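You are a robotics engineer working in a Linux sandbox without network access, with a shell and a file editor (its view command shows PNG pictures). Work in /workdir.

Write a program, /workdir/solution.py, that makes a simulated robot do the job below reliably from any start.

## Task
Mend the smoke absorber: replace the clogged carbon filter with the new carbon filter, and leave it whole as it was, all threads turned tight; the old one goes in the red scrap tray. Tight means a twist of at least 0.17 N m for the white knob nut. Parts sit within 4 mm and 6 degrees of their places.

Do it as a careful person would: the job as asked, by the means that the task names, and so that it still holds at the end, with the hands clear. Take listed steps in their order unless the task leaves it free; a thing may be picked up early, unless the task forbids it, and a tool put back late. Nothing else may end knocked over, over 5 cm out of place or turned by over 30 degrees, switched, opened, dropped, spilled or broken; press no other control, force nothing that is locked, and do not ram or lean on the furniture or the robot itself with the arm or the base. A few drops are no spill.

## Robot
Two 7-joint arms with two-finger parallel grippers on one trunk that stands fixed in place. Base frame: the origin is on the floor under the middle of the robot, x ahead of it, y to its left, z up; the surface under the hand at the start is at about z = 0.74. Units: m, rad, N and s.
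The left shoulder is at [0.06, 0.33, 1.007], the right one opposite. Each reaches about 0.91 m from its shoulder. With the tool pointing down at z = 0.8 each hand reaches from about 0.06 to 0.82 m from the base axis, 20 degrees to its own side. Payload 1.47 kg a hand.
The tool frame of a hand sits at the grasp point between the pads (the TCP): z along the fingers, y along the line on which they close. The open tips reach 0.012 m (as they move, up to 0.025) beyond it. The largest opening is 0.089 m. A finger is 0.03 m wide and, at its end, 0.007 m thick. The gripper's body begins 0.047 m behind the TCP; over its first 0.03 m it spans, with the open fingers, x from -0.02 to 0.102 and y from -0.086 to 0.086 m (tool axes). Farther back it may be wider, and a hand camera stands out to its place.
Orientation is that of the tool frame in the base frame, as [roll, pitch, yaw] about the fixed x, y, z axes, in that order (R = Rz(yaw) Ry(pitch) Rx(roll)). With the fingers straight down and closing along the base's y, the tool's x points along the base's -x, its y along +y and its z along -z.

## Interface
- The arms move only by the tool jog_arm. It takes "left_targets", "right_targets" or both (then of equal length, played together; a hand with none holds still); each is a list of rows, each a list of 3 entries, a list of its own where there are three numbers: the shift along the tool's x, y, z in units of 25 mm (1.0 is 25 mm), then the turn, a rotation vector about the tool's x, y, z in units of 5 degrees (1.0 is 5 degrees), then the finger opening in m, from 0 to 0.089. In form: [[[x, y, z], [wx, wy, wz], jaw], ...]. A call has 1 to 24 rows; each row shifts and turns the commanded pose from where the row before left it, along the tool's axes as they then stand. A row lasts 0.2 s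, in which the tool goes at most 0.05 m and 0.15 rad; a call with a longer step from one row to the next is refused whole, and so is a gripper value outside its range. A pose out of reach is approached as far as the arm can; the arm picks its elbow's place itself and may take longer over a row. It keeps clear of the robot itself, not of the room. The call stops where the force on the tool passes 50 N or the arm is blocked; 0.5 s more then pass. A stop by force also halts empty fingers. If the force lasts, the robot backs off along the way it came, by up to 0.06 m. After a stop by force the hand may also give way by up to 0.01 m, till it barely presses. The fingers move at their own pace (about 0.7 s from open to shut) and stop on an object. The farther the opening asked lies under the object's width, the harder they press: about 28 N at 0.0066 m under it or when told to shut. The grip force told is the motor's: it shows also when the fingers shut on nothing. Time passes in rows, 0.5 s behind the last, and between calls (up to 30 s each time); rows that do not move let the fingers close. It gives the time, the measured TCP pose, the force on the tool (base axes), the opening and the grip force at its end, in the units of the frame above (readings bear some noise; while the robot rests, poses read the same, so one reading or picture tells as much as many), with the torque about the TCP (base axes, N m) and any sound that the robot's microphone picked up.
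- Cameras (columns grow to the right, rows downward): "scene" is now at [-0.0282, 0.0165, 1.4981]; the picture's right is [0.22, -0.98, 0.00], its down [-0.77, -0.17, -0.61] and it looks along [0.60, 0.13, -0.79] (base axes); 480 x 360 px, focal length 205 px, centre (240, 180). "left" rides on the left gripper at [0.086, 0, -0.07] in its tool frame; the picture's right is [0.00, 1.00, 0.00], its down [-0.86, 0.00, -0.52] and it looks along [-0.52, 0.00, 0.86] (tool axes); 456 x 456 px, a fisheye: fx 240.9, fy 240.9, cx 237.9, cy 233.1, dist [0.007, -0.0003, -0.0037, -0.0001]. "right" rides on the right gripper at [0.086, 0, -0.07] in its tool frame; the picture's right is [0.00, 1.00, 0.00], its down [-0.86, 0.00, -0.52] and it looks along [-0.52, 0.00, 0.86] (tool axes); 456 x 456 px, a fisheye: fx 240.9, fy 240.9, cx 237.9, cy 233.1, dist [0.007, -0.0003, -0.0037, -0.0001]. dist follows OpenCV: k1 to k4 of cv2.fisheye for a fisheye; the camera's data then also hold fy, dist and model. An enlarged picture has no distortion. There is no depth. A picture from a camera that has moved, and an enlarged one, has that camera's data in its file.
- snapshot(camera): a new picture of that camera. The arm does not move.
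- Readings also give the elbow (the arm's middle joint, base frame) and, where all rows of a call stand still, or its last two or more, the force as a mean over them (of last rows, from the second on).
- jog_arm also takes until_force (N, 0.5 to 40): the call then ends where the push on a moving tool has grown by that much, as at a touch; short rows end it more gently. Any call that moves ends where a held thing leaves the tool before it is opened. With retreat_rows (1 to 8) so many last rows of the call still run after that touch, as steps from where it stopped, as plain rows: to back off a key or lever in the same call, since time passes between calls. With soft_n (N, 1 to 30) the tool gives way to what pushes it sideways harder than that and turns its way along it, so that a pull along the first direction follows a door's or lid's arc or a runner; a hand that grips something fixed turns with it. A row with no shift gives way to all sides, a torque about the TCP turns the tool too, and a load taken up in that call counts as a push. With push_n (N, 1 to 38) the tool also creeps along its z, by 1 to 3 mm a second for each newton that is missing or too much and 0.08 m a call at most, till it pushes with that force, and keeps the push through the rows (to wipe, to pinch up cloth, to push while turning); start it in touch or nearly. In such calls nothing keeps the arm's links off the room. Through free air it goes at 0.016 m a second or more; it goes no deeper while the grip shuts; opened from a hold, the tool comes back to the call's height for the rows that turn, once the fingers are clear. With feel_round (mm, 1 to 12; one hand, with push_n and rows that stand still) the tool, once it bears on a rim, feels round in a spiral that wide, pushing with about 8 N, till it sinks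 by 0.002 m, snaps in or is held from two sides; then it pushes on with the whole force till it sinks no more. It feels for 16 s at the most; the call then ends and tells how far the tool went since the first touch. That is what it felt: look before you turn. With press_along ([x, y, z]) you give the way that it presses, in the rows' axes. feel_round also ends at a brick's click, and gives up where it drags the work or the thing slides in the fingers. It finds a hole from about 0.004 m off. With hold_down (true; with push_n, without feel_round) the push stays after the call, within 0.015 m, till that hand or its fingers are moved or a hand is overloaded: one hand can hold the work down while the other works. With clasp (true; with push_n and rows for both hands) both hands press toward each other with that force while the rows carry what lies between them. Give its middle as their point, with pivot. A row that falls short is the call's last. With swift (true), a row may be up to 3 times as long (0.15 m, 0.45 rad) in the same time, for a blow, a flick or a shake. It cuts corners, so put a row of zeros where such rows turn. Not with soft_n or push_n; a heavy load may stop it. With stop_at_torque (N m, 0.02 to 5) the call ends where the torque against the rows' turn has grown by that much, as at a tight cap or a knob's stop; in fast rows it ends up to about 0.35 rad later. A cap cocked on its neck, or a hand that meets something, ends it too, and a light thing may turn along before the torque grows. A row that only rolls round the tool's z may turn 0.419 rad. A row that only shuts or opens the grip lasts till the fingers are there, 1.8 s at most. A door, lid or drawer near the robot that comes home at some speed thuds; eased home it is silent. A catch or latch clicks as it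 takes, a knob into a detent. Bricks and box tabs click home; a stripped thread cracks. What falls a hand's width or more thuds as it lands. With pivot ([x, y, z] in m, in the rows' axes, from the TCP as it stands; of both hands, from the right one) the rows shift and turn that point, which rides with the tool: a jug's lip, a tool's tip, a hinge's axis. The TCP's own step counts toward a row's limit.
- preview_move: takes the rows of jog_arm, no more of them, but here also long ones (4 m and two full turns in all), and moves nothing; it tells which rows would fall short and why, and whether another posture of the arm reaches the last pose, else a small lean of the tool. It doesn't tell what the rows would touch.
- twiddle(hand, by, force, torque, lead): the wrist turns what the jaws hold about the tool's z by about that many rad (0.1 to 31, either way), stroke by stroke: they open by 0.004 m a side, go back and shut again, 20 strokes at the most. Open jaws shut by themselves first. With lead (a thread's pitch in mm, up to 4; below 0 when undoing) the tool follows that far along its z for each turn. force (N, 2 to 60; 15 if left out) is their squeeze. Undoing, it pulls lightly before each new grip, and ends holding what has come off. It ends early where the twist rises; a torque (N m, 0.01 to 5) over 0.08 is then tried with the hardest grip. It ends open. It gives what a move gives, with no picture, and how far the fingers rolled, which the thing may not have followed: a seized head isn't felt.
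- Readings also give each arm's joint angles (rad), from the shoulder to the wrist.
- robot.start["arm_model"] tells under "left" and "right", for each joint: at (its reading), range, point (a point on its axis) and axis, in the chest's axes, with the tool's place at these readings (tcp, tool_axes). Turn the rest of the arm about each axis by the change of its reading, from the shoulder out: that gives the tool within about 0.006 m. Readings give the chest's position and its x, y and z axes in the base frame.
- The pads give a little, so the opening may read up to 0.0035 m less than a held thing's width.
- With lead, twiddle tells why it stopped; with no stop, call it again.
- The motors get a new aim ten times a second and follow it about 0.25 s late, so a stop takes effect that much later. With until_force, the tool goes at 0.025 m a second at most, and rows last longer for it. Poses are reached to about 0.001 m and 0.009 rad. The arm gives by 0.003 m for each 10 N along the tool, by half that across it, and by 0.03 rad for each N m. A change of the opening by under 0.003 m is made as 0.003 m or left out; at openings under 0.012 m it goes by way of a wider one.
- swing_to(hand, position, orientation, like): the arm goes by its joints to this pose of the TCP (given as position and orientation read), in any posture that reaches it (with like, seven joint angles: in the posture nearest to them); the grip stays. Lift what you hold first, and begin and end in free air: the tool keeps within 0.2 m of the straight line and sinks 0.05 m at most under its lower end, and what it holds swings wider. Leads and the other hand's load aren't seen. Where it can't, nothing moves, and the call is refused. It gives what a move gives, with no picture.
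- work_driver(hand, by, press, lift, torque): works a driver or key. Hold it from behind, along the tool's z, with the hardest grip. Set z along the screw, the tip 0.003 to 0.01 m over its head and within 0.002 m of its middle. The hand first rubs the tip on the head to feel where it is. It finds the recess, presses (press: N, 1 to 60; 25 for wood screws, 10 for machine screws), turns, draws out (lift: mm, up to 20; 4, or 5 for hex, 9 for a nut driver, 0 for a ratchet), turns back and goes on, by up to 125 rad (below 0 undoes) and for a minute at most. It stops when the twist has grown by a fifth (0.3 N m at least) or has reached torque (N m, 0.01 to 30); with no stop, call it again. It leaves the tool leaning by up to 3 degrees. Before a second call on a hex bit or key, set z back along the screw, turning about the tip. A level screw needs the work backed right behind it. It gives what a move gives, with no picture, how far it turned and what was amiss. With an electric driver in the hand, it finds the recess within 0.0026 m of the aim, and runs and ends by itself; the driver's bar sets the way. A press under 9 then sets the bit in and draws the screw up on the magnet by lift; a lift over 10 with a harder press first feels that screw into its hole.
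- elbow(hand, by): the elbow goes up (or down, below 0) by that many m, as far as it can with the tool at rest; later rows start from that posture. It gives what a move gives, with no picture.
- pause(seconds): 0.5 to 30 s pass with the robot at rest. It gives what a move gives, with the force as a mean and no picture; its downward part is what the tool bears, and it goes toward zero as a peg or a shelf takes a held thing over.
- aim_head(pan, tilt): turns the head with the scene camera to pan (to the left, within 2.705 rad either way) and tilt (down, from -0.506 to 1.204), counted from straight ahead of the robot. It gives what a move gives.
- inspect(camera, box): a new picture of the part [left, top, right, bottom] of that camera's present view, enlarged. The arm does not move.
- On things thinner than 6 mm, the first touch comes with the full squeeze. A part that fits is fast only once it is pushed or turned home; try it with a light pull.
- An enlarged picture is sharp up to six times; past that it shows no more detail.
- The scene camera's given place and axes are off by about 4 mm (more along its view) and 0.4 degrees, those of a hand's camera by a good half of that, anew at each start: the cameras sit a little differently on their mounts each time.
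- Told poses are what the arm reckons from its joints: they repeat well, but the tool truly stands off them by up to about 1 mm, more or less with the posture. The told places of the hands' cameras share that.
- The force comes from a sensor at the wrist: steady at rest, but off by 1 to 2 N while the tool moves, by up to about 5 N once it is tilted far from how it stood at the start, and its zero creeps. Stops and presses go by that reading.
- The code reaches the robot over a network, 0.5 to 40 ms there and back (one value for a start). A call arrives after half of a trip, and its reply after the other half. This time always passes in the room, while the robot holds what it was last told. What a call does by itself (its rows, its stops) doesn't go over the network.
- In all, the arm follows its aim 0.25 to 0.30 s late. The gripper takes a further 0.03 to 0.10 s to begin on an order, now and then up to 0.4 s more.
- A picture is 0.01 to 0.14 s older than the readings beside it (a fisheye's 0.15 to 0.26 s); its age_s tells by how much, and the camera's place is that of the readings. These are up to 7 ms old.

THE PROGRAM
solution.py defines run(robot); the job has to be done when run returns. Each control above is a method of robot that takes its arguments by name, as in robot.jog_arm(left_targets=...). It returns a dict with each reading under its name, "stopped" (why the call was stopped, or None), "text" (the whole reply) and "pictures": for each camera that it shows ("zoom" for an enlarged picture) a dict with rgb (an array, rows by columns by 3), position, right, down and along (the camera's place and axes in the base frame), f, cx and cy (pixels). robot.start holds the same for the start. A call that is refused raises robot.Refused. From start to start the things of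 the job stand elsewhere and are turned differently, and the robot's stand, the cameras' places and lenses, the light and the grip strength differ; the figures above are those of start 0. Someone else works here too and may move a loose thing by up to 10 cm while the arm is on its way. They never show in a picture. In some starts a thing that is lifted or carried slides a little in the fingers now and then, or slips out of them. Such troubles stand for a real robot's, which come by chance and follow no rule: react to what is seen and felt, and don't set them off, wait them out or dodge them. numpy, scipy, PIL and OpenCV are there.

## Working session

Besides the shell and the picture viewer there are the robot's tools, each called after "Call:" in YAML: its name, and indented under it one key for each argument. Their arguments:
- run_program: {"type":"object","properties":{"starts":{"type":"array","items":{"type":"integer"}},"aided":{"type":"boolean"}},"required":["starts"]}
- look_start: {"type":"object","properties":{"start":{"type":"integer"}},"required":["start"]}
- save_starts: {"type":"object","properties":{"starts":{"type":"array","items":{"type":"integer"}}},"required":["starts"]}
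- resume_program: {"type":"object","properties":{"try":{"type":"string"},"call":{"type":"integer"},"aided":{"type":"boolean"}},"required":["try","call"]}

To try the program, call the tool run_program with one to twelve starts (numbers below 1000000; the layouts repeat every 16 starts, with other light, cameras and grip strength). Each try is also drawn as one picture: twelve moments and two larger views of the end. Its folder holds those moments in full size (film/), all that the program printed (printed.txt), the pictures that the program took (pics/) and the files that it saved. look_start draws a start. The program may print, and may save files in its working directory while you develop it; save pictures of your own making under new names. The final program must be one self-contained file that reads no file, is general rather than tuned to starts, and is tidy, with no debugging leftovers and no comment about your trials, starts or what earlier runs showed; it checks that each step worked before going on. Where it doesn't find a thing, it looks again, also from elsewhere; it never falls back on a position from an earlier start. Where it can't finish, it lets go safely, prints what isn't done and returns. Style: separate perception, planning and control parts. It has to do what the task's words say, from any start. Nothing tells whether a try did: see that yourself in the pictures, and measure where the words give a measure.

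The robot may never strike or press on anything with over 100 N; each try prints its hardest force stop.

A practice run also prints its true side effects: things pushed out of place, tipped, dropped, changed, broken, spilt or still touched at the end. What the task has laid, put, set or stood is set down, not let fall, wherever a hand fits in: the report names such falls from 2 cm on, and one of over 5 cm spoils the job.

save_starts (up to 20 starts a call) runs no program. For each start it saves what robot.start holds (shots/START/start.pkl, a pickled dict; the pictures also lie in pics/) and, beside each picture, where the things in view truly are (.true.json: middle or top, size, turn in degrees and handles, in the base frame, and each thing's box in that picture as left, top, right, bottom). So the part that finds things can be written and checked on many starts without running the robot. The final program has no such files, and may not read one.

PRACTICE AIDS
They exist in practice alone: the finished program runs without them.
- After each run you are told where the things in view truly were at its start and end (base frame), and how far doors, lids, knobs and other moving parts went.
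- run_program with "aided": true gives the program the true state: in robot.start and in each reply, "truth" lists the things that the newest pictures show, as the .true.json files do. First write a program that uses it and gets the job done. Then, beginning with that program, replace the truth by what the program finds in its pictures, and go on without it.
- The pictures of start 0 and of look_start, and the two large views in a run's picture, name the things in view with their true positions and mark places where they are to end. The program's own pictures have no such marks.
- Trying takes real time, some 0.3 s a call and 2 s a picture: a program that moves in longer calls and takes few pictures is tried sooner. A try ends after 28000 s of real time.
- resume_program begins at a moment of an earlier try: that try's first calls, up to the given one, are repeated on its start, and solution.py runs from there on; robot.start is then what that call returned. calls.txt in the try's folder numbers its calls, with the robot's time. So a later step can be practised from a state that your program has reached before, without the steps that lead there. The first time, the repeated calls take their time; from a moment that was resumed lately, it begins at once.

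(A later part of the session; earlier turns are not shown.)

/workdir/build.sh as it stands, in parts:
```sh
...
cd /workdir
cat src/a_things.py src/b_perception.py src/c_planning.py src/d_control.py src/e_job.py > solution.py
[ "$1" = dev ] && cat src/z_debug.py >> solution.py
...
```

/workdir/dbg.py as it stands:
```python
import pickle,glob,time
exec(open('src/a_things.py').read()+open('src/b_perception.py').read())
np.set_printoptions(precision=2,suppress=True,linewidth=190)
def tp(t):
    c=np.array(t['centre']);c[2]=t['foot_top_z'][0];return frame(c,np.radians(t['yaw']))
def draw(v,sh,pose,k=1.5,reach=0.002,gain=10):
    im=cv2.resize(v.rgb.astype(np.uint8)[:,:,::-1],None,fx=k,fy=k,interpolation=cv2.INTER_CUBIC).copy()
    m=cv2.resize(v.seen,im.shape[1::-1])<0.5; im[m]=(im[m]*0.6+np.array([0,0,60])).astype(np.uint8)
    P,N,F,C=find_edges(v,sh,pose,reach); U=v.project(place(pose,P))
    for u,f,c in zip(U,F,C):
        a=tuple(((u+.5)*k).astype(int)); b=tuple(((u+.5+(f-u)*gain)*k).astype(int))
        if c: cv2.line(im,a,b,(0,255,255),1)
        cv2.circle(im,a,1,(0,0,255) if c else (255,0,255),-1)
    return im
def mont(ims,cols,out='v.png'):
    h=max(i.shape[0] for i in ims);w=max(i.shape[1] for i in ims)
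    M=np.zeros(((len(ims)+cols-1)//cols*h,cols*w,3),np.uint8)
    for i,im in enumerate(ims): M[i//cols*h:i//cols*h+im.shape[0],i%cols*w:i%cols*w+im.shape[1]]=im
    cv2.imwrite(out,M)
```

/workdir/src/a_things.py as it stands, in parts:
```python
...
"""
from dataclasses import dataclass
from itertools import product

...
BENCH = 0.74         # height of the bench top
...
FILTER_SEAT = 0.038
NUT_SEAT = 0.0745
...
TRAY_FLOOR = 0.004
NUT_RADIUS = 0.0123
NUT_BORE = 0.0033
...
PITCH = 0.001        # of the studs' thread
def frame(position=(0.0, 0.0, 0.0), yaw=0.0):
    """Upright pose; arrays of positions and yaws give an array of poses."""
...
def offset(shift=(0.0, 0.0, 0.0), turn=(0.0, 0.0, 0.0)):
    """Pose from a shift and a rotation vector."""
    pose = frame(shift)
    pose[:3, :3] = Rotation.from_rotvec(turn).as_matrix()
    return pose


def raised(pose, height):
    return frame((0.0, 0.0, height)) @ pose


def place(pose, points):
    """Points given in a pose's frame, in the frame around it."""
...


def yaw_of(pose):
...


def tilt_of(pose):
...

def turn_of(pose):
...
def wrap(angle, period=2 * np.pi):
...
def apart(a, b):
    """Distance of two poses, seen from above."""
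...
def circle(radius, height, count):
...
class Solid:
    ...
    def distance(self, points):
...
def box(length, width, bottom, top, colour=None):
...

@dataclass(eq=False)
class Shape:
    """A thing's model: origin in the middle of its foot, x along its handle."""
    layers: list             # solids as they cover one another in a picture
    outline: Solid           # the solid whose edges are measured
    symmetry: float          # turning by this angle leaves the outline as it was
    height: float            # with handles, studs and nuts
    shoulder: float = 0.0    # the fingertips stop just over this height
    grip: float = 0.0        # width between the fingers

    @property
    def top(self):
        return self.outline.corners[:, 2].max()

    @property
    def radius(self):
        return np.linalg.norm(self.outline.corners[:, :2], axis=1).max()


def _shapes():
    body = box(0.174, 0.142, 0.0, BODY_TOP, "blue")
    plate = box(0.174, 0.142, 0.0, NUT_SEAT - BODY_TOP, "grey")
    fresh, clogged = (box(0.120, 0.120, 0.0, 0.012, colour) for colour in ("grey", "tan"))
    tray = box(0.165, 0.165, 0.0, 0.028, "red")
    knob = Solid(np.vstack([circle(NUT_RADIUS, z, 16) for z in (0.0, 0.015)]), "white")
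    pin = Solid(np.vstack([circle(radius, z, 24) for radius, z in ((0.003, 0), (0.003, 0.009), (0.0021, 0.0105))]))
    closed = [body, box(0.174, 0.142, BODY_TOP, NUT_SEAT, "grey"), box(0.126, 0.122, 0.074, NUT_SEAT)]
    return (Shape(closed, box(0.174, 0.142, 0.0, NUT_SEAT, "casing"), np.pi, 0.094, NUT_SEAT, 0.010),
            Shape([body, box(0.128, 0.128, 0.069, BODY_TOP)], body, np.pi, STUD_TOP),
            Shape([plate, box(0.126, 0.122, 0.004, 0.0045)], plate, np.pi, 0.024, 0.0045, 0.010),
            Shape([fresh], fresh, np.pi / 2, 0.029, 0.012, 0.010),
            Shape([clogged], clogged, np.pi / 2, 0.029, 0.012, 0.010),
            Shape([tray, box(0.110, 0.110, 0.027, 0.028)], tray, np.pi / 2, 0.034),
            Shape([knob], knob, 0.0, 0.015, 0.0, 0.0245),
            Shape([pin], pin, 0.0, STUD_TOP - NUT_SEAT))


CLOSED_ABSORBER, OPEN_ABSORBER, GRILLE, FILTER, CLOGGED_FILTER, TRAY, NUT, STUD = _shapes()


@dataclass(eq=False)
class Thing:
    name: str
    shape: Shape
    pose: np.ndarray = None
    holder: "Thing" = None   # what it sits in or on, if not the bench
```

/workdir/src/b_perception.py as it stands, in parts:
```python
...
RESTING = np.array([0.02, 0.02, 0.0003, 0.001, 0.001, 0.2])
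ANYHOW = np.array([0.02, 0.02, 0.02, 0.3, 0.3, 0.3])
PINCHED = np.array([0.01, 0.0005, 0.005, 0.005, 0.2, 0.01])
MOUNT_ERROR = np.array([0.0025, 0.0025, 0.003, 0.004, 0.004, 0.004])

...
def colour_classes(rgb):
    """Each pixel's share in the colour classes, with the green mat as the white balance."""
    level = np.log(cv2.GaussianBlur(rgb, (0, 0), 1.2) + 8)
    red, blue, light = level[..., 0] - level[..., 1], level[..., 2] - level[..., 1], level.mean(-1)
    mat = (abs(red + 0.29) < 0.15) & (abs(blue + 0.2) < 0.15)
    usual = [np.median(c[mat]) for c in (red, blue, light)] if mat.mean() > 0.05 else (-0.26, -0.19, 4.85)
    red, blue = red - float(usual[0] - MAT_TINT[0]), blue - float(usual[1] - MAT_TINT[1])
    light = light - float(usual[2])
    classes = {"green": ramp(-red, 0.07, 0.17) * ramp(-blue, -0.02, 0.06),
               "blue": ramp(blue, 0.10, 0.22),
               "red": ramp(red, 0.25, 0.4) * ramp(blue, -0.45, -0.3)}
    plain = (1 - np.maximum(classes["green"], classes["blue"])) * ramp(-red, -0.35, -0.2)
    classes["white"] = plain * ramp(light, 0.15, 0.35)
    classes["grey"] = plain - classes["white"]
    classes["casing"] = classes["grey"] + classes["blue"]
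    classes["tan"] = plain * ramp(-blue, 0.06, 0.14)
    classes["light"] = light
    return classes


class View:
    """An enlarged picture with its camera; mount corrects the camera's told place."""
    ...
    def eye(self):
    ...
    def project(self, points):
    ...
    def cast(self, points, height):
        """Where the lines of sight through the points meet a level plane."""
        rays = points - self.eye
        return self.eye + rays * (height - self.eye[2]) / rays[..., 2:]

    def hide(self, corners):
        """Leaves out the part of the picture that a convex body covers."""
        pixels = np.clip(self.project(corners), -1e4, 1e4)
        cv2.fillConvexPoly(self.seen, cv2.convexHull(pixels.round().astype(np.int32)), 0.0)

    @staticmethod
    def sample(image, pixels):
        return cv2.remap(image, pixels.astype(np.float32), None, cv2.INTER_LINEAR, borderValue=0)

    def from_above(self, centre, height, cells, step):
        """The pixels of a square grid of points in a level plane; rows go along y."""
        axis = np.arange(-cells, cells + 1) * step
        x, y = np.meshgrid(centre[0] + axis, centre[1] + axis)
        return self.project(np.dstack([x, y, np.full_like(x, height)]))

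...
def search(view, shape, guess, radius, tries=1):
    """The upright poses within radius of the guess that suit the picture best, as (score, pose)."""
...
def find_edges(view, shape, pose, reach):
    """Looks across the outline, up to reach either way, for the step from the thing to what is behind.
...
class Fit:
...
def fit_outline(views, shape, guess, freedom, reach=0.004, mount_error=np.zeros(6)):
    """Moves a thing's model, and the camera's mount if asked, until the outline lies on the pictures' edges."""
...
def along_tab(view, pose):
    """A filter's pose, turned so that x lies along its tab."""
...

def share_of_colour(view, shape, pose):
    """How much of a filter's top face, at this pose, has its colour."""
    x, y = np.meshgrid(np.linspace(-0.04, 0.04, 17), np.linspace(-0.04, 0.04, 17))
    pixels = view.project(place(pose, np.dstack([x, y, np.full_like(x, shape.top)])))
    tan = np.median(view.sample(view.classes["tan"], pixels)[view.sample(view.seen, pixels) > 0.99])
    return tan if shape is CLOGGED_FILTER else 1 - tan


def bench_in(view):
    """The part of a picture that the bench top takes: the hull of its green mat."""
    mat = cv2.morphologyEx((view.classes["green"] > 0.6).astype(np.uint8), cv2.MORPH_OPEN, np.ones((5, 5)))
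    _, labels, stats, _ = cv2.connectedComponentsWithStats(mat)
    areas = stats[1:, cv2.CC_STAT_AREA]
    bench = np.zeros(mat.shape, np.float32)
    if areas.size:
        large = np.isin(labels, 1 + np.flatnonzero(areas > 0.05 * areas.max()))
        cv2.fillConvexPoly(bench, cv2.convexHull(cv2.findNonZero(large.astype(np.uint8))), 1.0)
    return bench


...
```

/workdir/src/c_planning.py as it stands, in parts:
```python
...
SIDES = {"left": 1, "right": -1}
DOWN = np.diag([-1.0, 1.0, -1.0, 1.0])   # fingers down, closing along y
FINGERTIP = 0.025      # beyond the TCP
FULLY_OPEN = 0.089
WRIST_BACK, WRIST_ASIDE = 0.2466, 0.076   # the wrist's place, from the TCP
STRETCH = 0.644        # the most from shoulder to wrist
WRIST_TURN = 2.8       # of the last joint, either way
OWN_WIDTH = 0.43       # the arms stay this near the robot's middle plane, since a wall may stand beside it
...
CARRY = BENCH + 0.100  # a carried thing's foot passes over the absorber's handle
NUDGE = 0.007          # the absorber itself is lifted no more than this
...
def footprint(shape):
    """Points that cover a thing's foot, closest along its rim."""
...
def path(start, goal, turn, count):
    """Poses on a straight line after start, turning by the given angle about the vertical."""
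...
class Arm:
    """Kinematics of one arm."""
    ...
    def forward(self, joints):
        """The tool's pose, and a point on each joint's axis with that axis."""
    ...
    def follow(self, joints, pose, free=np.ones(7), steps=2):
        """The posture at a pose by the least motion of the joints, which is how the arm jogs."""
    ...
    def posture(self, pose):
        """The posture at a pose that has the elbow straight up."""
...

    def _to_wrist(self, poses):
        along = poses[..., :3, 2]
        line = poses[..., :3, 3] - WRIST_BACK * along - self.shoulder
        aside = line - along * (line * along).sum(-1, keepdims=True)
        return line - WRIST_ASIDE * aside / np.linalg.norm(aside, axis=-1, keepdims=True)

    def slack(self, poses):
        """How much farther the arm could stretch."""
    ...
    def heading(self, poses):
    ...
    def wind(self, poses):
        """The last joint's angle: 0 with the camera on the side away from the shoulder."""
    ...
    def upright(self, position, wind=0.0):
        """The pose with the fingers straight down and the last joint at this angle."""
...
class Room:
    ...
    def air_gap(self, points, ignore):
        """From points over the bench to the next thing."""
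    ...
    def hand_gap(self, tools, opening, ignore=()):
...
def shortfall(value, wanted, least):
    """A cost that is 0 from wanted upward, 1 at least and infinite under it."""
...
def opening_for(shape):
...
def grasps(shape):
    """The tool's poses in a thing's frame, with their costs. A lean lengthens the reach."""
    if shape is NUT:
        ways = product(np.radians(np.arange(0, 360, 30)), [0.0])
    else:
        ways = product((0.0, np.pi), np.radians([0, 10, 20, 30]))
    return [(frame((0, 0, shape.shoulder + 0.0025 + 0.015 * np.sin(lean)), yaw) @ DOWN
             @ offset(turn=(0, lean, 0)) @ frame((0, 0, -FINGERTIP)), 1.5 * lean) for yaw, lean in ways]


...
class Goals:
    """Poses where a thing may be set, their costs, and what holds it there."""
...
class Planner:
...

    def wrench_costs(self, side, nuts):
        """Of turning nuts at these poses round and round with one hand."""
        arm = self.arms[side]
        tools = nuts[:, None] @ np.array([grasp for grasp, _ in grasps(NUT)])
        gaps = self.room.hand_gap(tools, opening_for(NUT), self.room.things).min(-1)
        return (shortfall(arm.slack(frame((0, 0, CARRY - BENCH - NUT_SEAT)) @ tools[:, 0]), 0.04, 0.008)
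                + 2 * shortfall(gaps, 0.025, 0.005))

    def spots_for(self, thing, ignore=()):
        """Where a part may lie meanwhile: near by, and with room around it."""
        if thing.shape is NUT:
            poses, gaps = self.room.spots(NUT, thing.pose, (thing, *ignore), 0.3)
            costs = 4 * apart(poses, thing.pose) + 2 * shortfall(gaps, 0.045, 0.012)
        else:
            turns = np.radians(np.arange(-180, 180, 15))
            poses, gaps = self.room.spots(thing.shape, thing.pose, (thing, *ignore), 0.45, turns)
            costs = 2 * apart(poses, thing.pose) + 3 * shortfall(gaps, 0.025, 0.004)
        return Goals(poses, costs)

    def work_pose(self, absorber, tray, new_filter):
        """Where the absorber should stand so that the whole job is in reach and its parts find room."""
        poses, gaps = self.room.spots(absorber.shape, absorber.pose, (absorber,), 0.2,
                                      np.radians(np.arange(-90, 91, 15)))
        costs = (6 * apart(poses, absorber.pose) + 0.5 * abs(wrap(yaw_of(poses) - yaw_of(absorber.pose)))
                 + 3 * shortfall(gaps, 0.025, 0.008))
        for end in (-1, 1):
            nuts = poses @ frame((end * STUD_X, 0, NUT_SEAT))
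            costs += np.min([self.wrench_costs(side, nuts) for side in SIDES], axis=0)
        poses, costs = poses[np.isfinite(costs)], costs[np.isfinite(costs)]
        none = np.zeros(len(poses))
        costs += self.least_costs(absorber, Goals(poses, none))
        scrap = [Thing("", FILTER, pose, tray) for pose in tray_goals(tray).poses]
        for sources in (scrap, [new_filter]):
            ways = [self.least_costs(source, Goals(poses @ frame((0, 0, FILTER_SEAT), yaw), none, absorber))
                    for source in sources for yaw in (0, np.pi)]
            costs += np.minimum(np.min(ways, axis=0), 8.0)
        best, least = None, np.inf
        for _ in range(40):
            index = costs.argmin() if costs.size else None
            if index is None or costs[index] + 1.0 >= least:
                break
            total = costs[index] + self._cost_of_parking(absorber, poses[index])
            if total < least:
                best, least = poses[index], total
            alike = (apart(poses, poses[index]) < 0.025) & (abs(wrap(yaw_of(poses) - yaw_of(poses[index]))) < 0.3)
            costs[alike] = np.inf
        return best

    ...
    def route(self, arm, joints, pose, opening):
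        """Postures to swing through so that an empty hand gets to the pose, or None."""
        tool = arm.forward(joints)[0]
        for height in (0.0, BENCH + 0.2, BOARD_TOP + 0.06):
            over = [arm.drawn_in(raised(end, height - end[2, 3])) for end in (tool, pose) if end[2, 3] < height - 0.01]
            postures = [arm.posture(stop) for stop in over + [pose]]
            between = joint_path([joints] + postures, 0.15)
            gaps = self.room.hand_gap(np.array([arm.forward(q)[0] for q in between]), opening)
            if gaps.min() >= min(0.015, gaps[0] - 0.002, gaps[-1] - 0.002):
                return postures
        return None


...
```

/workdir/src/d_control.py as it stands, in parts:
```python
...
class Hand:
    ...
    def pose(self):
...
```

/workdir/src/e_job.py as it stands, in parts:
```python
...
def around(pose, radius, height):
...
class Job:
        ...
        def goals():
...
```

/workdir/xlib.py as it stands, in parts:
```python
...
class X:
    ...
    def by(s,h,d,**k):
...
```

View /workdir/m.png

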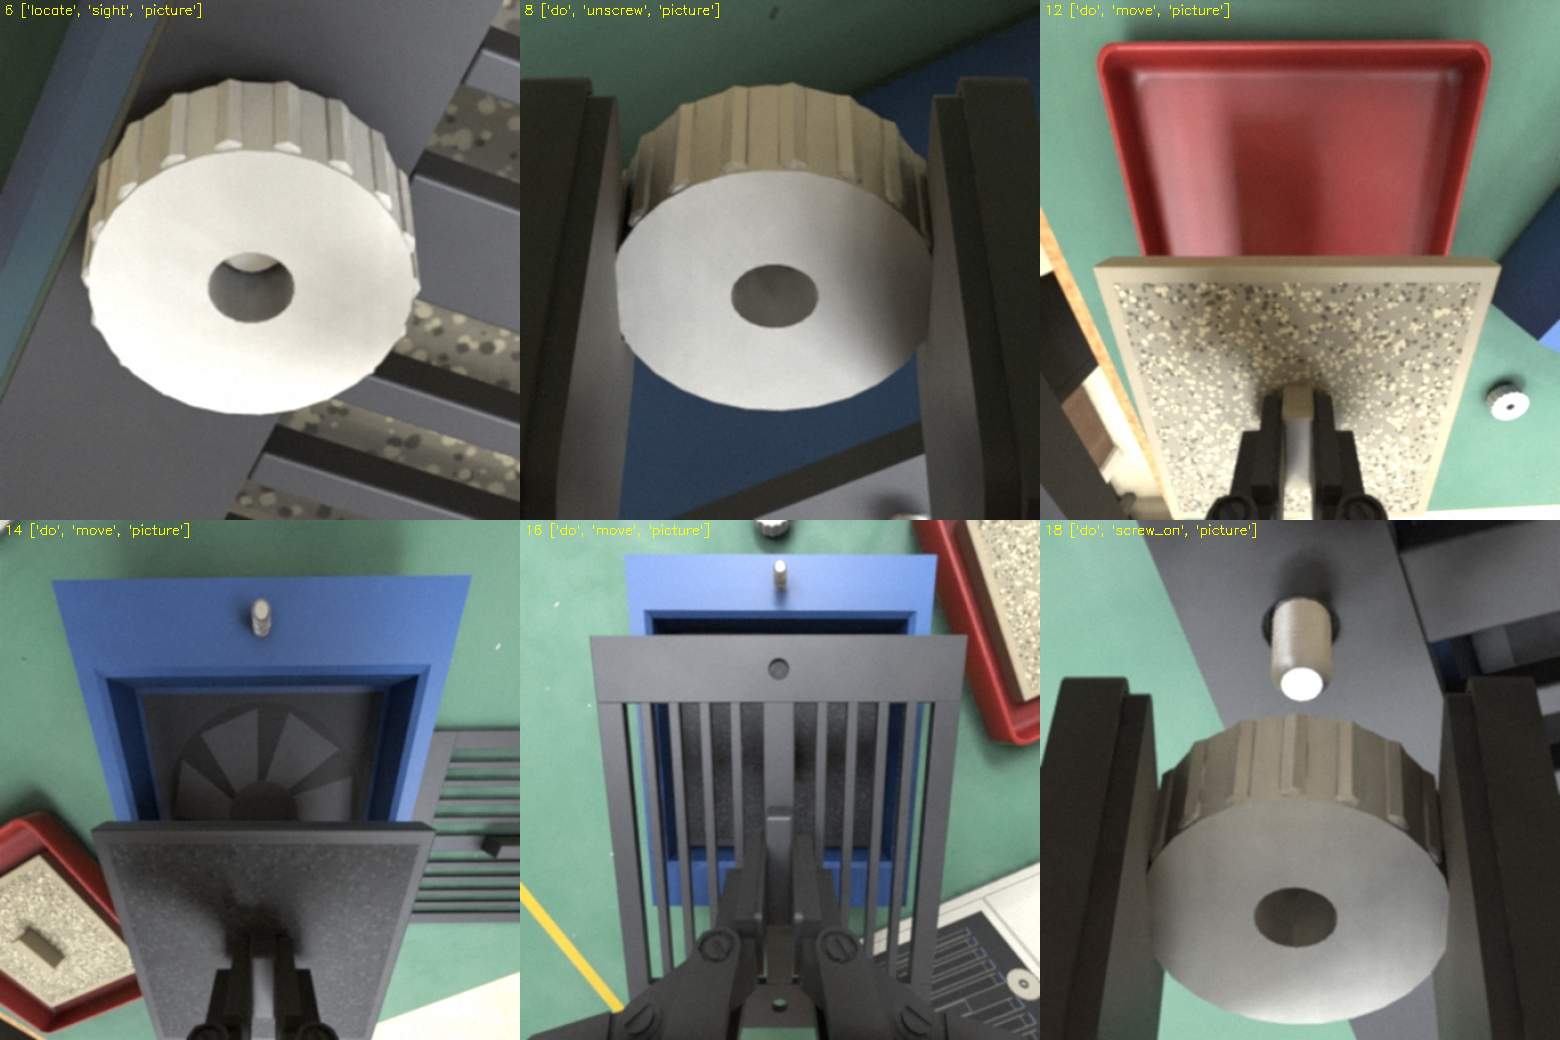

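```bash
cd /workdir && cat > t_nut.py <<'EOF'
exec(open('dbg.py').read())
for d in sorted(glob.glob('runs/010*')):
    P=pickle.load(open(d+'/shots.pkl','rb'))
    for i,s in enumerate(P):
        if s['camera']=='scene' or s['mount'] is None: continue
        v=View(s['pic'],s['mount'])
        nuts=[t for t in s['truth'] if t['name']=='white knob nut' and 'centre' in t]
        w=v.rgb.shape[1]/v.focal
        if w<0.6 and nuts:
            t=min(nuts,key=lambda t:np.linalg.norm(v.project(np.array(t['centre']))-np.array(v.rgb.shape[1::-1])/2))
            g=tp(t); 
            f=fit_outline([v],NUT,g,RESTING*(1,1,0.01,1,1,0),0.002)
            pts,nrm,pix,cl=find_edges(v,NUT,f.pose,0.001)
            rays=np.column_stack([(pix-v.middle)/v.focal,np.ones(len(pix))])@v.camera[:3,:3].T
            W=v.cast(v.eye+rays,g[2,3]+0.015)
            r=np.linalg.norm(W[:,:2]-f.pose[:2,3],axis=1)*1e3
            o=np.linalg.norm(pts[:,:2],axis=1)>0.01
            print(d[5:],i,s['load'],'z',t['foot_top_z'],'outer',np.percentile(r[o&cl],(10,50,90)),(o&cl).sum(),'bore',np.percentile(r[~o&cl],(10,50,90)) if (~o&cl).any() else '')
        for name,sh in (('new carbon filter',FILTER),('clogged carbon filter',CLOGGED_FILTER)):
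            for t in s['truth']:
                if t['name']==name and 'centre' in t and t['centre'][2]<0.77 and w>0.9:
                    x,y=np.meshgrid(np.linspace(-.055,.055,17),np.linspace(-.055,.055,17))
                    px=v.project(place(tp(t),np.dstack([x,y,0*x+.012])))
                    ok=v.sample(v.seen,px)>.99
                    if ok.mean()>.7 and not s['load']: print('      ',name,i,{c:round(float(v.sample(v.classes[c],px)[ok].mean()),2) for c in('tan','grey','white')})
EOF
python t_nut.py | cut -c1-150
```

```text
010_start0 4 None z [0.815, 0.83] outer [12.44 12.49 13.3 ] 29 bore [3.26 3.29 3.35]
010_start0 5 first nut z [0.835, 0.85] outer [12.38 12.48 12.58] 23 bore [3.25 3.31 3.44]
010_start0 6 None z [0.815, 0.83] outer [12.44 12.5  13.28] 32 bore [2.69 3.29 3.32]
       new carbon filter 7 {'tan': 0.09, 'grey': 0.99, 'white': 0.0}
010_start0 8 second nut z [0.836, 0.852] outer [12.44 12.53 12.59] 28 bore [3.3  3.32 3.34]
       new carbon filter 13 {'tan': 0.01, 'grey': 1.0, 'white': 0.0}
010_start0 17 None z [0.74, 0.755] outer [12.47 12.55 13.2 ] 32 bore [3.25 3.28 3.29]
010_start0 18 first nut z [0.841, 0.857] outer [12.25 12.48 12.73] 22 bore [3.26 3.3  3.39]
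010_start1 8 None z [0.815, 0.83] outer [12.39 12.48 13.28] 30 bore [2.69 3.3  3.35]
010_start1 9 first nut z [0.836, 0.852] outer [12.02 12.47 13.5 ] 19 bore [3.3  3.33 3.34]
010_start1 10 None z [0.815, 0.83] outer [12.45 12.53 13.3 ] 32 bore [3.31 3.33 3.34]
010_start1 11 second nut z [0.835, 0.851] outer [12.23 12.42 12.57] 30 bore [3.28 3.33 3.36]
       new carbon filter 16 {'tan': 0.01, 'grey': 1.0, 'white': 0.0}
010_start1 20 None z [0.74, 0.755] outer [12.48 12.54 13.16] 32 bore [3.3  3.31 3.33]
010_start1 21 first nut z [0.843, 0.858] outer [11.95 12.44 12.93] 26 bore [3.26 3.31 3.39]
010_start2 8 None z [0.815, 0.83] outer [12.51 12.55 13.24] 32 bore [3.3  3.31 3.34]
010_start2 9 first nut z [0.836, 0.851] outer [12.05 12.45 12.54] 32 bore [3.28 3.29 3.3 ]
010_start2 10 None z [0.815, 0.83] outer [12.42 12.46 12.89] 32 bore [3.02 3.31 3.33]
       new carbon filter 11 {'tan': 0.01, 'grey': 0.99, 'white': 0.0}
010_start2 12 second nut z [0.837, 0.852] outer [12.24 12.41 13.07] 21 bore [3.28 3.32 3.4 ]
010_start3 5 None z [0.815, 0.83] outer [12.45 12.51 13.3 ] 32 bore [2.88 3.31 3.36]
010_start3 6 first nut z [0.837, 0.852] outer [12.24 12.45 12.63] 20 bore [3.3  3.33 3.38]
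010_start3 7 None z [0.815, 0.83] outer [12.43 12.49 13.09] 31 bore [3.3  3.32 3.35]
       new carbon filter 8 {'tan': 0.0, 'grey': 1.0, 'white': 0.0}
010_start3 9 second nut z [0.835, 0.85] outer [12.4  12.51 12.63] 21 bore [3.29 3.33 3.46]
       new carbon filter 15 {'tan': 0.27, 'grey': 0.97, 'white': 0.0}
       new carbon filter 17 {'tan': 0.0, 'grey': 1.0, 'white': 0.0}
```

```bash
cd /workdir && cp -r src src_v1 && python - <<'EOF'
import re
def sub(path, old, new, count=1):
    s = open(path).read()
    assert s.count(old) >= 1, (path, old)
    open(path, 'w').write(s.replace(old, new, count))
A, B, C = 'src/a_things.py', 'src/b_perception.py', 'src/c_planning.py'
sub(A, "NUT_RADIUS = 0.0123", "NUT_RADIUS = 0.0125")
sub(A, '''    fresh, clogged = (box(0.120, 0.120, 0.0, 0.012, colour) for colour in ("grey", "tan"))''',
 '''    fresh, filter_frame, clogged = (box(0.120, 0.120, 0.0, 0.012, colour) for colour in ("dark", "grey", "tan"))''')
sub(A, "Shape([fresh], fresh,", "Shape([fresh], filter_frame,")
sub(A, '''    holder: "Thing" = None   # what it sits in or on, if not the bench
''', '''    holder: "Thing" = None   # what it sits in or on, if not the bench
    lost: bool = False       # it has to be looked for
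    fallen: bool = False     # it may lie aslant, and on anything
''')
sub(A, "from dataclasses import dataclass\n", "from collections import Counter\nfrom dataclasses import dataclass\n")

sub(B, '''    classes["light"] = light
''', '''    classes["dark"] = classes["grey"] * (1 - classes["tan"])
    classes["light"] = light
''')
sub(B, "MOUNT_ERROR = ", "MOUNT_ERROR = ")
s = open(B).read()
i, j = s.index("def share_of_colour"), s.index("def bench_in")
s = s[:i] + '''def oriented(view, shape, pose):
    return along_tab(view, pose) if shape in (FILTER, CLOGGED_FILTER) else pose


def upright_fit(view, shape, guess, reach):
    freedom = RESTING * (1, 1, 1, 1, 1, shape.symmetry > 0)
    fit = fit_outline([view], shape, guess, freedom, reach)
    fit.pose = frame((*fit.pose[:2, 3], guess[2, 3]), yaw_of(fit.pose))
    return fit


def find_upright(view, shape, guess, radius):
    """The pose of a thing that stands at the guess's height and within radius of it, or None."""
    least_score, reach = (0.35, 0.002) if shape is NUT else (0.55, 0.004)
    for score, pose in search(view, shape, guess, radius, 3):
        if score > least_score and (fit := upright_fit(view, shape, pose, reach)).is_good:
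            return oriented(view, shape, fit.pose)
    return None


def best_fit(views, shape, guesses, freedom, reach):
    """The pose that suits the pictures best when fitted from each of the guesses, or None."""
    fits = [fit_outline(views, shape, guess, freedom, reach) for guess in guesses]
    return max((fit for fit in fits if fit.is_good), key=lambda fit: fit.support * fit.count, default=Fit(None)).pose


def find_fallen(view, shape, near, radius):
    """The pose of a thing that lies within radius of near, maybe aslant and on other things, or None."""
    leans = np.vstack([np.zeros(3), circle(0.35, 0.0, 0 if shape is NUT else 6)])
    guesses = []
    for height in (0.0, FILTER_SEAT, NUT_SEAT):
        hits = search(view, shape, frame((*near[:2, 3], BENCH + height), yaw_of(near)), radius, 3)
        guesses += [pose @ offset(turn=lean) for _, pose in hits[:3 if shape is NUT else 1] for lean in leans]
    pose = best_fit([view], shape, guesses, ANYHOW, shape.radius / 6)
    return pose if pose is None else oriented(view, shape, pose)


def find_held(view, shape, guess):
    """The pose of a thing in the fingers, where it may have slid from the guess, or None."""
    slides = np.array([0, -1, 1, -2, 2]) * shape.radius / (4 if shape is NUT else 8)
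    return best_fit([view], shape, guess @ frame(np.outer(slides, (1, 0, 0))), PINCHED, 0.003 if shape is NUT else 0.008)


''' + s[j:]
s = s.replace('''    pose: np.ndarray
    mount: np.ndarray    # further correction of the camera's place
    support: float       # share of the visible outline that lies on edges in the picture
    count: int           # of such points
''', '''    pose: np.ndarray
    mount: np.ndarray = None   # further correction of the camera's place
    support: float = 0.0       # share of the visible outline that lies on edges in the picture
    count: int = 0             # of such points

    @property
    def is_good(self):
        return self.support > 0.5 and self.count >= 10
''')
open(B, 'w').write(s)

sub(C, '''        ways = product((0.0, np.pi), np.radians([0, 10, 20, 30]))
    return [(frame((0, 0, shape.shoulder + 0.0025 + 0.015 * np.sin(lean)), yaw) @ DOWN
             @ offset(turn=(0, lean, 0)) @ frame((0, 0, -FINGERTIP)), 1.5 * lean) for yaw, lean in ways]
''', '''        ways = product((0.0, np.pi), np.radians([0, 10, 20, 30, -15]))
    return [(frame((0, 0, shape.shoulder + TIP_GAP + 0.015 * abs(np.sin(lean))), yaw) @ DOWN
             @ offset(turn=(0, lean, 0)) @ frame((0, 0, -FINGERTIP)), max(1.5 * lean, -4 * lean)) for yaw, lean in ways]
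''')
sub(C, "FULLY_OPEN = 0.089\n", "TIP_GAP = 0.0025       # is left under the fingertips in a grasp\nFULLY_OPEN = 0.089\n")
s = open(C).read()
i, j = s.index("@dataclass\nclass Transfer"), s.index("    def wrench_costs")
s = s[:i] + '''@dataclass
class Transfer:
    side: str
    grasp: np.ndarray
    goal: np.ndarray
    cost: float


class Planner:
    """Chooses hands, grasps, places and routes."""

    def __init__(self, arms, room):
        self.arms, self.room = arms, room
        self.failures = Counter()

    @staticmethod
    def carry_height(shape):
        return BENCH + NUDGE if shape is CLOSED_ABSORBER else CARRY

    def shun(self, thing, plan):
        """Makes a grasp that has failed less likely to be chosen again."""
        self.failures[thing, plan.side, plan.grasp.tobytes()] += 1

    def _stance_costs(self, arm, shape, poses, grasp, ignore):
        """Of holding a thing at these poses and at carrying height over them."""
        tools = poses @ grasp
        lifted = tools.copy()
        lifted[:, 2, 3] += np.maximum(self.carry_height(shape) - poses[:, 2, 3], 0)
        costs = shortfall(arm.slack(lifted), 0.02, 0.0) + shortfall(WRIST_TURN - abs(arm.wind(tools)), 0.4, 0.0)
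        some = np.isfinite(costs)
        costs[some] += 2 * shortfall(self.room.hand_gap(tools[some], opening_for(shape), ignore), 0.015, -0.002)
        return costs

    def _goal_costs(self, arm, thing, grasp, goals):
        """Of setting a thing at each of the goals with this grasp."""
        turns = arm.turn(thing.pose @ grasp, goals.poses @ grasp)
        costs = goals.costs + 0.1 * abs(turns)
        if thing.shape is CLOSED_ABSORBER:
            costs[abs(turns) > np.pi] = np.inf
        return costs + self._stance_costs(arm, thing.shape, goals.poses, grasp, (thing, goals.holder))

    def _options(self, thing, goals, sides):
        """For each arm and grasp that can take the thing: the costs of setting it at each goal."""
        for side, (grasp, cost) in product(sides, grasps(thing.shape)):
            arm = self.arms[side]
            cost += self._stance_costs(arm, thing.shape, thing.pose[None], grasp, self.room.around(thing))[0]
            if np.isfinite(cost):
                cost += tilt_of(thing.pose @ grasp @ DOWN) * thing.fallen + self.failures[thing, side, grasp.tobytes()]
                yield side, grasp, cost + self._goal_costs(arm, thing, grasp, goals)

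    def least_costs(self, thing, goals):
        options = [costs for _, _, costs in self._options(thing, goals, SIDES)]
        return np.min(options + [np.full(len(goals.poses), np.inf)], axis=0)

    def _way_is_clear(self, arm, thing, grasp, goal):
        """Whether the thing, lifted to its carrying height, gets to over the goal."""
        height = self.carry_height(thing.shape)
        start, end = (raised(pose, max(height - pose[2, 3], 0)) @ grasp for pose in (thing.pose, goal))
        tools = path(start, end, arm.turn(start, end), 12)
        feet = place(tools @ np.linalg.inv(grasp), footprint(thing.shape))
        passed = self.room.things if height == CARRY else (thing,)
        return (self.room.hand_gap(tools[1:], thing.shape.grip, passed).min() > -0.002
                and self.room.air_gap(feet[2:], passed).min() > 0.002)

    def _cheapest(self, thing, goals, options):
        found = [Transfer(side, grasp, goals.poses[index], costs[index]) for side, grasp, costs in options
                 for index in np.argsort(costs)[:24] if np.isfinite(costs[index])]
        return next((plan for plan in sorted(found, key=lambda plan: plan.cost)
                     if self._way_is_clear(self.arms[plan.side], thing, plan.grasp, plan.goal)), None)

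    def transfer(self, thing, goals, sides=SIDES):
        """The best way to take a thing to one of the goals, or None."""
        return self._cheapest(thing, goals, self._options(thing, goals, sides))

    def onward(self, thing, goals, side, grasp):
        """The best way to take a thing that is already held to one of the goals, or None."""
        return self._cheapest(thing, goals, [(side, grasp, self._goal_costs(self.arms[side], thing, grasp, goals))])

''' + s[j:]
s = s.replace('''        return (shortfall(arm.slack(frame((0, 0, CARRY - BENCH - NUT_SEAT)) @ tools[:, 0]), 0.04, 0.008)
                + 2 * shortfall(gaps, 0.025, 0.005))
''', '''        return (shortfall(arm.slack(frame((0, 0, CARRY - BENCH - NUT_SEAT)) @ tools[:, 0]), 0.04, 0.008)
                + shortfall(-arm.sign * arm.heading(tools[:, 0]), 0.18, 0.07) + 2 * shortfall(gaps, 0.025, 0.005))
''')
i, j = s.index("    def spots_for"), s.index("    def work_pose")
s = s[:i] + '''    def spots_for(self, thing):
        """Where a part may lie meanwhile: near by, and with room around it."""
        if thing.shape is NUT:
            poses, gaps = self.room.spots(NUT, thing.pose, (thing,), 0.3, np.radians(np.arange(0, 360, 45)))
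            return Goals(poses, 4 * apart(poses, thing.pose) + 2 * shortfall(gaps, 0.045, 0.012))
        poses, gaps = self.room.spots(thing.shape, thing.pose, (thing,), 0.45, np.radians(np.arange(0, 360, 15)))
        return Goals(poses, 2 * apart(poses, thing.pose) + 3 * shortfall(gaps, 0.025, 0.004))

    def spots_beside_grille(self, nut, grille):
        """Where a nut may lie so that the grille will still find room."""
        kept = self.transfer(grille, self.spots_for(grille))
        spots = self.spots_for(nut)
        if kept:
            gaps = GRILLE.outline.distance(place(np.linalg.inv(kept.goal), spots.poses[:, :3, 3])) - NUT_RADIUS
            spots.costs += np.minimum(3 * shortfall(gaps, 0.045, 0.015), 10.0)
        return spots

    def stopovers(self, thing, goals):
        """Spots on the bench from which a thing can be taken on to one of its goals."""
        spots = self.spots_for(thing)
        spots.costs += np.min([self.least_costs(Thing("", thing.shape, pose, goals.holder), spots)
                               for pose in goals.poses[np.argsort(goals.costs)[:4]]], axis=0)
        return spots

''' + s[j:]
s = s.replace('''    @staticmethod
    def _look_up''', '''    def around(self, thing):
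        """A thing and what bears it: the hand that takes it comes near to these."""
        if thing.fallen:
            return [thing] + [other for other in self.things if other.holder is None
                              and other.shape.outline.distance(place(np.linalg.inv(other.pose), [
                                  (*thing.pose[:2, 3], other.pose[2, 3])]))[0] < 0.01]
        return [thing, thing.holder]

    @staticmethod
    def _look_up''')
s = s.replace('''            if gaps.min() >= min(0.015, gaps[0] - 0.002, gaps[-1] - 0.002):
''', '''            if gaps.min() >= min(0.015, gaps[0] - 0.002, gaps[-1] - 0.002) and arm.allows(np.array(postures)):
''')
s = s.replace('''    def _to_wrist(self''', '''    def allows(self, postures):
        return bool(((postures > self.limits[:, 0]) & (postures < self.limits[:, 1])).all())

    def _to_wrist(self''')
open(C, 'w').write(s)
EOF
cat > src/d_control.py <<'EOF'


# ======================================================================================
# Control
# ======================================================================================

SHUT = 0.0             # the hardest grip
LIGHT_GRIP = 0.021     # on a nut that runs freely
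TOUCH = 3.0            # N
STROKE = 5.4           # of the wrist, when turning a nut
STILL = np.eye(4)


class Trouble(Exception):
    """A step went wrong."""


class Rig:
    """The robot's controls with their latest readings."""

    def __init__(self, robot):
        self.robot, self.readings = robot, robot.start

    def call(self, control, **arguments):
        """Runs a control; tells why it was stopped, or None."""
        try:
            self.readings = getattr(self.robot, control)(**arguments)
        except self.robot.Refused as refusal:
            raise Trouble(f"{control} was refused: {refusal}") from refusal
        return self.readings["stopped"]

    def enlarge(self, camera, corners):
        return self.robot.inspect(camera=camera, box=[int(value) for value in corners])["pictures"]["zoom"]

    def scene_picture(self, pan, points):
        """An enlarged picture of the points from the head."""
        self.call("aim_head", pan=pan, tilt=0.88)
        self.call("pause", seconds=0.5)
        whole = View(self.robot.snapshot(camera="scene")["pictures"]["scene"])
        pixels = np.clip(whole.project(np.asarray(points)), 0, np.array(whole.seen.shape[::-1]) - 1)
        return self.enlarge("scene", [*pixels.min(0), *pixels.max(0)])


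class Hand:
    """One arm with its gripper and camera."""

    def __init__(self, rig, side):
        self.rig, self.side = rig, side
        self.arm = Arm(side, rig.readings)
        self.lens = rig.readings["pictures"][side]
        self.camera = np.linalg.inv(self.pose) @ View(self.lens).camera
        self.mount = None      # correction of the camera's told place, once it is measured
        self.aim = self.pose   # the commanded pose
        self.jaw = FULLY_OPEN
        self.load = None       # the thing held
        self.hold = None       # its pose in the tool frame

    def _reading(self, name):
        return np.array(self.rig.readings[f"{self.side}_{name}"])

    @property
    def pose(self):
        return offset(self._reading("position"), Rotation.from_euler("xyz", self._reading("orientation")).as_rotvec())

    @property
    def joints(self):
        return self._reading("joint angles")

    @property
    def gap(self):
        return float(self._reading("finger_gap"))

    @property
    def load_pose(self):
        return self.pose @ self.hold

    # ---- moving ----

    def _run(self, control, aim, **arguments):
        """Runs a control that is to end at aim; tells why it was stopped, or None. Watches over the load."""
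        stopped = self.rig.call(control, **arguments)
        miss = np.inf if aim is None else np.linalg.norm(aim[:3, 3] - self.pose[:3, 3])
        self.aim = self.pose if stopped or miss > 0.005 else aim
        if thing := self.load:
            thing.pose = self.load_pose
            if not self.grips(thing.shape):
                self.load, thing.lost, thing.fallen = None, True, thing.shape is not CLOSED_ABSORBER
                raise Trouble(f"the {thing.name} slipped out of the fingers")
        return stopped

    def _rows(self, steps):
        return {f"{self.side}_targets": [[(step[:3, 3] / 0.025).tolist(), (np.degrees(turn_of(step)) / 5).tolist(),
                                          self.jaw] for step in steps]}

    def _trace(self, poses, **options):
        """Jogs through poses, a row for each; tells why it was stopped, or None."""
        poses = np.array(poses)
        poses[:, :3, 3] = poses[:, :3, 3].round(4)   # the rows are taken in tenths of a mm
        for first in range(0, len(poses), 24):
            part = poses[first:first + 24]
            steps = np.linalg.inv(np.concatenate([self.aim[None], part[:-1]])) @ part
            if stopped := self._run("jog_arm", part[-1], **self._rows(steps), **options):
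                return stopped
        return None

    def _line(self, goal, turn, step):
        turn = wrap(yaw_of(goal) - yaw_of(self.aim)) if turn is None else turn
        angle = abs(turn) + np.linalg.norm(turn_of(np.linalg.inv(frame(yaw=turn) @ self.aim) @ goal))
        length = np.linalg.norm(goal[:3, 3] - self.aim[:3, 3])
        return path(self.aim, goal, turn, 1 + int(max(length / step, angle / 0.12)))

    def rest(self):
        self._trace([self.aim])

    def glide(self, goal, turn=None):
        """Goes straight to a pose through free air. Where the elbow would stray, it is first set upright."""
        poses = self._line(goal, turn, 0.02)
        while len(poses):
            joints, count = self.joints, 0
            for pose in poses:
                joints = self.arm.follow(joints, pose)
                if count and (self.arm.width(joints) > OWN_WIDTH or abs(joints[2]) > 1.2):
                    break
                count += 1
            if stopped := self._trace(poses[:count]):
                raise Trouble(f"the {self.side} arm was stopped: {stopped}")
            poses = poses[count:]
            if len(poses):
                self.swing([self.arm.posture(self.aim)])

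    def settle(self, goal):
        """Glides to a pose near by, and corrects what the arm has missed it by."""
        self.glide(goal)
        if apart(self.pose, goal) > 0.0009:
            self.aim = self.pose
            self.glide(goal)

    def feel(self, goal, force=TOUCH):
        """Goes straight to a pose, slowly at the last; tells whether it met something on the way."""
        poses = self._line(goal, None, 0.0025)
        return self._trace(np.concatenate([poses[:-6][::-2][::-1], poses[-6:]]), until_force=force) is not None

    def feel_round(self):
        """Lets the load, which bears on a rim, seek its hole and sink into it."""
        self._run("jog_arm", None, **self._rows([STILL] * 2), push_n=8.0, feel_round=4.0,
                  press_along=(-self.aim[2, :3]).tolist())

    def swing(self, postures):
        """Goes through postures by the joints, in legs short enough to keep to the planned way."""
        for joints in postures:
            change = abs(joints - self.joints)
            legs = 1 + int(max(change[:6].max() / 1.0, change[6] / 2.9))
            for leg in np.linspace(self.joints, joints, legs + 1)[1:]:
                pose = self.arm.forward(leg)[0]
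                angles = Rotation.from_matrix(pose[:3, :3]).as_euler("xyz")
                if stopped := self._run("swing_to", pose, hand=self.side, position=pose[:3, 3].tolist(),
                                        orientation=angles.tolist(), like=leg.tolist()):
                    raise Trouble(f"the {self.side} arm was stopped: {stopped}")

    # ---- turning nuts ----

    def roll(self, angle, rise=0.0, **options):
        """Turns about the vertical, clockwise from above; tells why it was stopped, or None."""
        count = 1 + int(abs(angle) / 0.4)
        return self._trace([raised(self.aim, part * rise) @ frame(yaw=part * angle)
                            for part in np.arange(1, count + 1) / count], **options)

    def wind_to(self, angle):
        """Rolls until the wrist has this much of a turn behind it, counted clockwise from its middle."""
        self.roll(angle + self.arm.sign * self.joints[6])

    def pulls_free(self):
        """Tries the held nut with a light pull, and goes back if its thread holds it."""
        start = self.aim
        height = self.pose[2, 3]
        self._trace([raised(start, height + 0.0035 - start[2, 3])] * 3)
        free = self.pose[2, 3] - height > 0.002 and self._reading("mean force")[2] > -3.0
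        if not free:
            self._trace([start])
        return free

    def tighten(self, torque):
        """Turns the nut between the fingers on; tells how far it went until it took the torque, or None."""
        stopped = self._run("twiddle", None, hand=self.side, by=3.0, lead=1000 * PITCH, torque=torque)
        self.jaw = self.gap
        return abs(self.rig.readings["fingers rolled"]) if stopped and "torque asked" in stopped else None

    # ---- gripping ----

    def set_jaw(self, opening):
        if opening != self.jaw:
            self.jaw = opening
            self.rest()

    def grips(self, shape):
        return abs(self.gap - shape.grip) < 0.004

    def take(self, thing, grasp):
        """Shuts the fingers on a thing."""
        self.set_jaw(SHUT)
        if not self.grips(thing.shape):
            raise Trouble(f"the fingers missed the {thing.name}")
        self.load, self.hold = thing, np.linalg.inv(grasp)

    def let_go(self):
        shape, self.load = self.load.shape, None
        self.set_jaw(opening_for(shape))

    # ---- looking ----

    def picture(self, points):
        """An enlarged picture that holds the points, taken once the hand has come to rest."""
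        self.rest()
        camera = self.pose @ self.camera
        local = (np.asarray(points) - camera[:3, 3]) @ camera[:3, :3]
        slopes = np.clip(local[:, :2] / np.maximum(local[:, 2:], 1e-3), -1.4, 1.4)
        corners = np.array(list(product(*zip(slopes.min(0), slopes.max(0)))))
        lengths = np.linalg.norm(corners, axis=1, keepdims=True) + 1e-9
        pixels = [self.lens["cx"], self.lens["cy"]] + self.lens["f"] * np.arctan(lengths) * corners / lengths
        inner = np.array([pixels[:2, 0].max(), pixels[::2, 1].max(), pixels[2:, 0].min(), pixels[1::2, 1].min()])
        size = len(self.lens["rgb"]) - 1
        corner = np.clip(inner[:2], 0, size - 40)
        return self.rig.enlarge(self.side, [*corner, *np.clip(inner[2:], corner + 40, size)])

    def view(self, picture, hide_load=True):
        """The picture just taken, without what the hand itself covers."""
        view = View(picture, np.eye(4) if self.mount is None else self.mount)
        inner = self.gap / 2
        for side in (-1, 1):
            for width, outer, back, front in ((0.016, inner + 0.010, 0.0, FINGERTIP),
                                              (0.017, inner + 0.020, -0.025, 0.0),
                                              (0.02, inner + 0.035, -0.06, -0.025)):
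                corners = list(product((-width, width), (side * inner, side * outer), (back, front)))
                view.hide(place(self.pose, corners))
        view.hide(place(self.pose, list(product((-0.04, 0.04), (-0.06, 0.06), (-0.08, -0.05)))))
        if self.load and hide_load:
            view.hide(place(self.load_pose, self.load.shape.outline.corners * (1.02, 1.02, 1.0)))
        return view
EOF
python - <<'EOF'
import pickle
s=pickle.load(open('/workdir/shots/0/start.pkl','rb'))
print(s.keys()); print(s['arm_model']['left']['range']); print(s['arm_model']['right']['range'])
EOF
grep -n "fingers rolled\|def ex\|'text'" xlib.py | head
```

```text
dict_keys(['stopped', 'text', 'time_s', 'left_position', 'left_orientation', 'left_force', 'left_ft_torque', 'left_finger_gap', 'left_gripper_force', 'left_joint angles', 'left_elbow', 'right_position', 'right_orientation', 'right_force', 'right_ft_torque', 'right_finger_gap', 'right_gripper_force', 'right_joint angles', 'right_elbow', 'chest position', 'chest axes', 'head pan, tilt', 'pictures', 'arm_model'])
[[-3.05433, 3.05433], [-2.02458, 2.05949], [-3.05433, 3.05433], [-0.05236, 3.15905], [-3.05433, 3.05433], [-1.65806, 3.10669], [-3.05433, 3.05433]]
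[[-3.05433, 3.05433], [-2.02458, 2.05949], [-3.05433, 3.05433], [-0.05236, 3.15905], [-3.05433, 3.05433], [-1.65806, 3.10669], [-3.05433, 3.05433]]
16:        extra=[l for l in r['text'].split('\n') if not l.startswith(('left_','right_','chest','head','time_s','stopped in','left joints allow','right joints allow'))]
74:    SHOTS.append(dict(tag=tag,camera=cam,pic=pic,truth=z.get('truth'),r={k:v for k,v in x.r.items() if k not in('pictures','truth','text')}))
```

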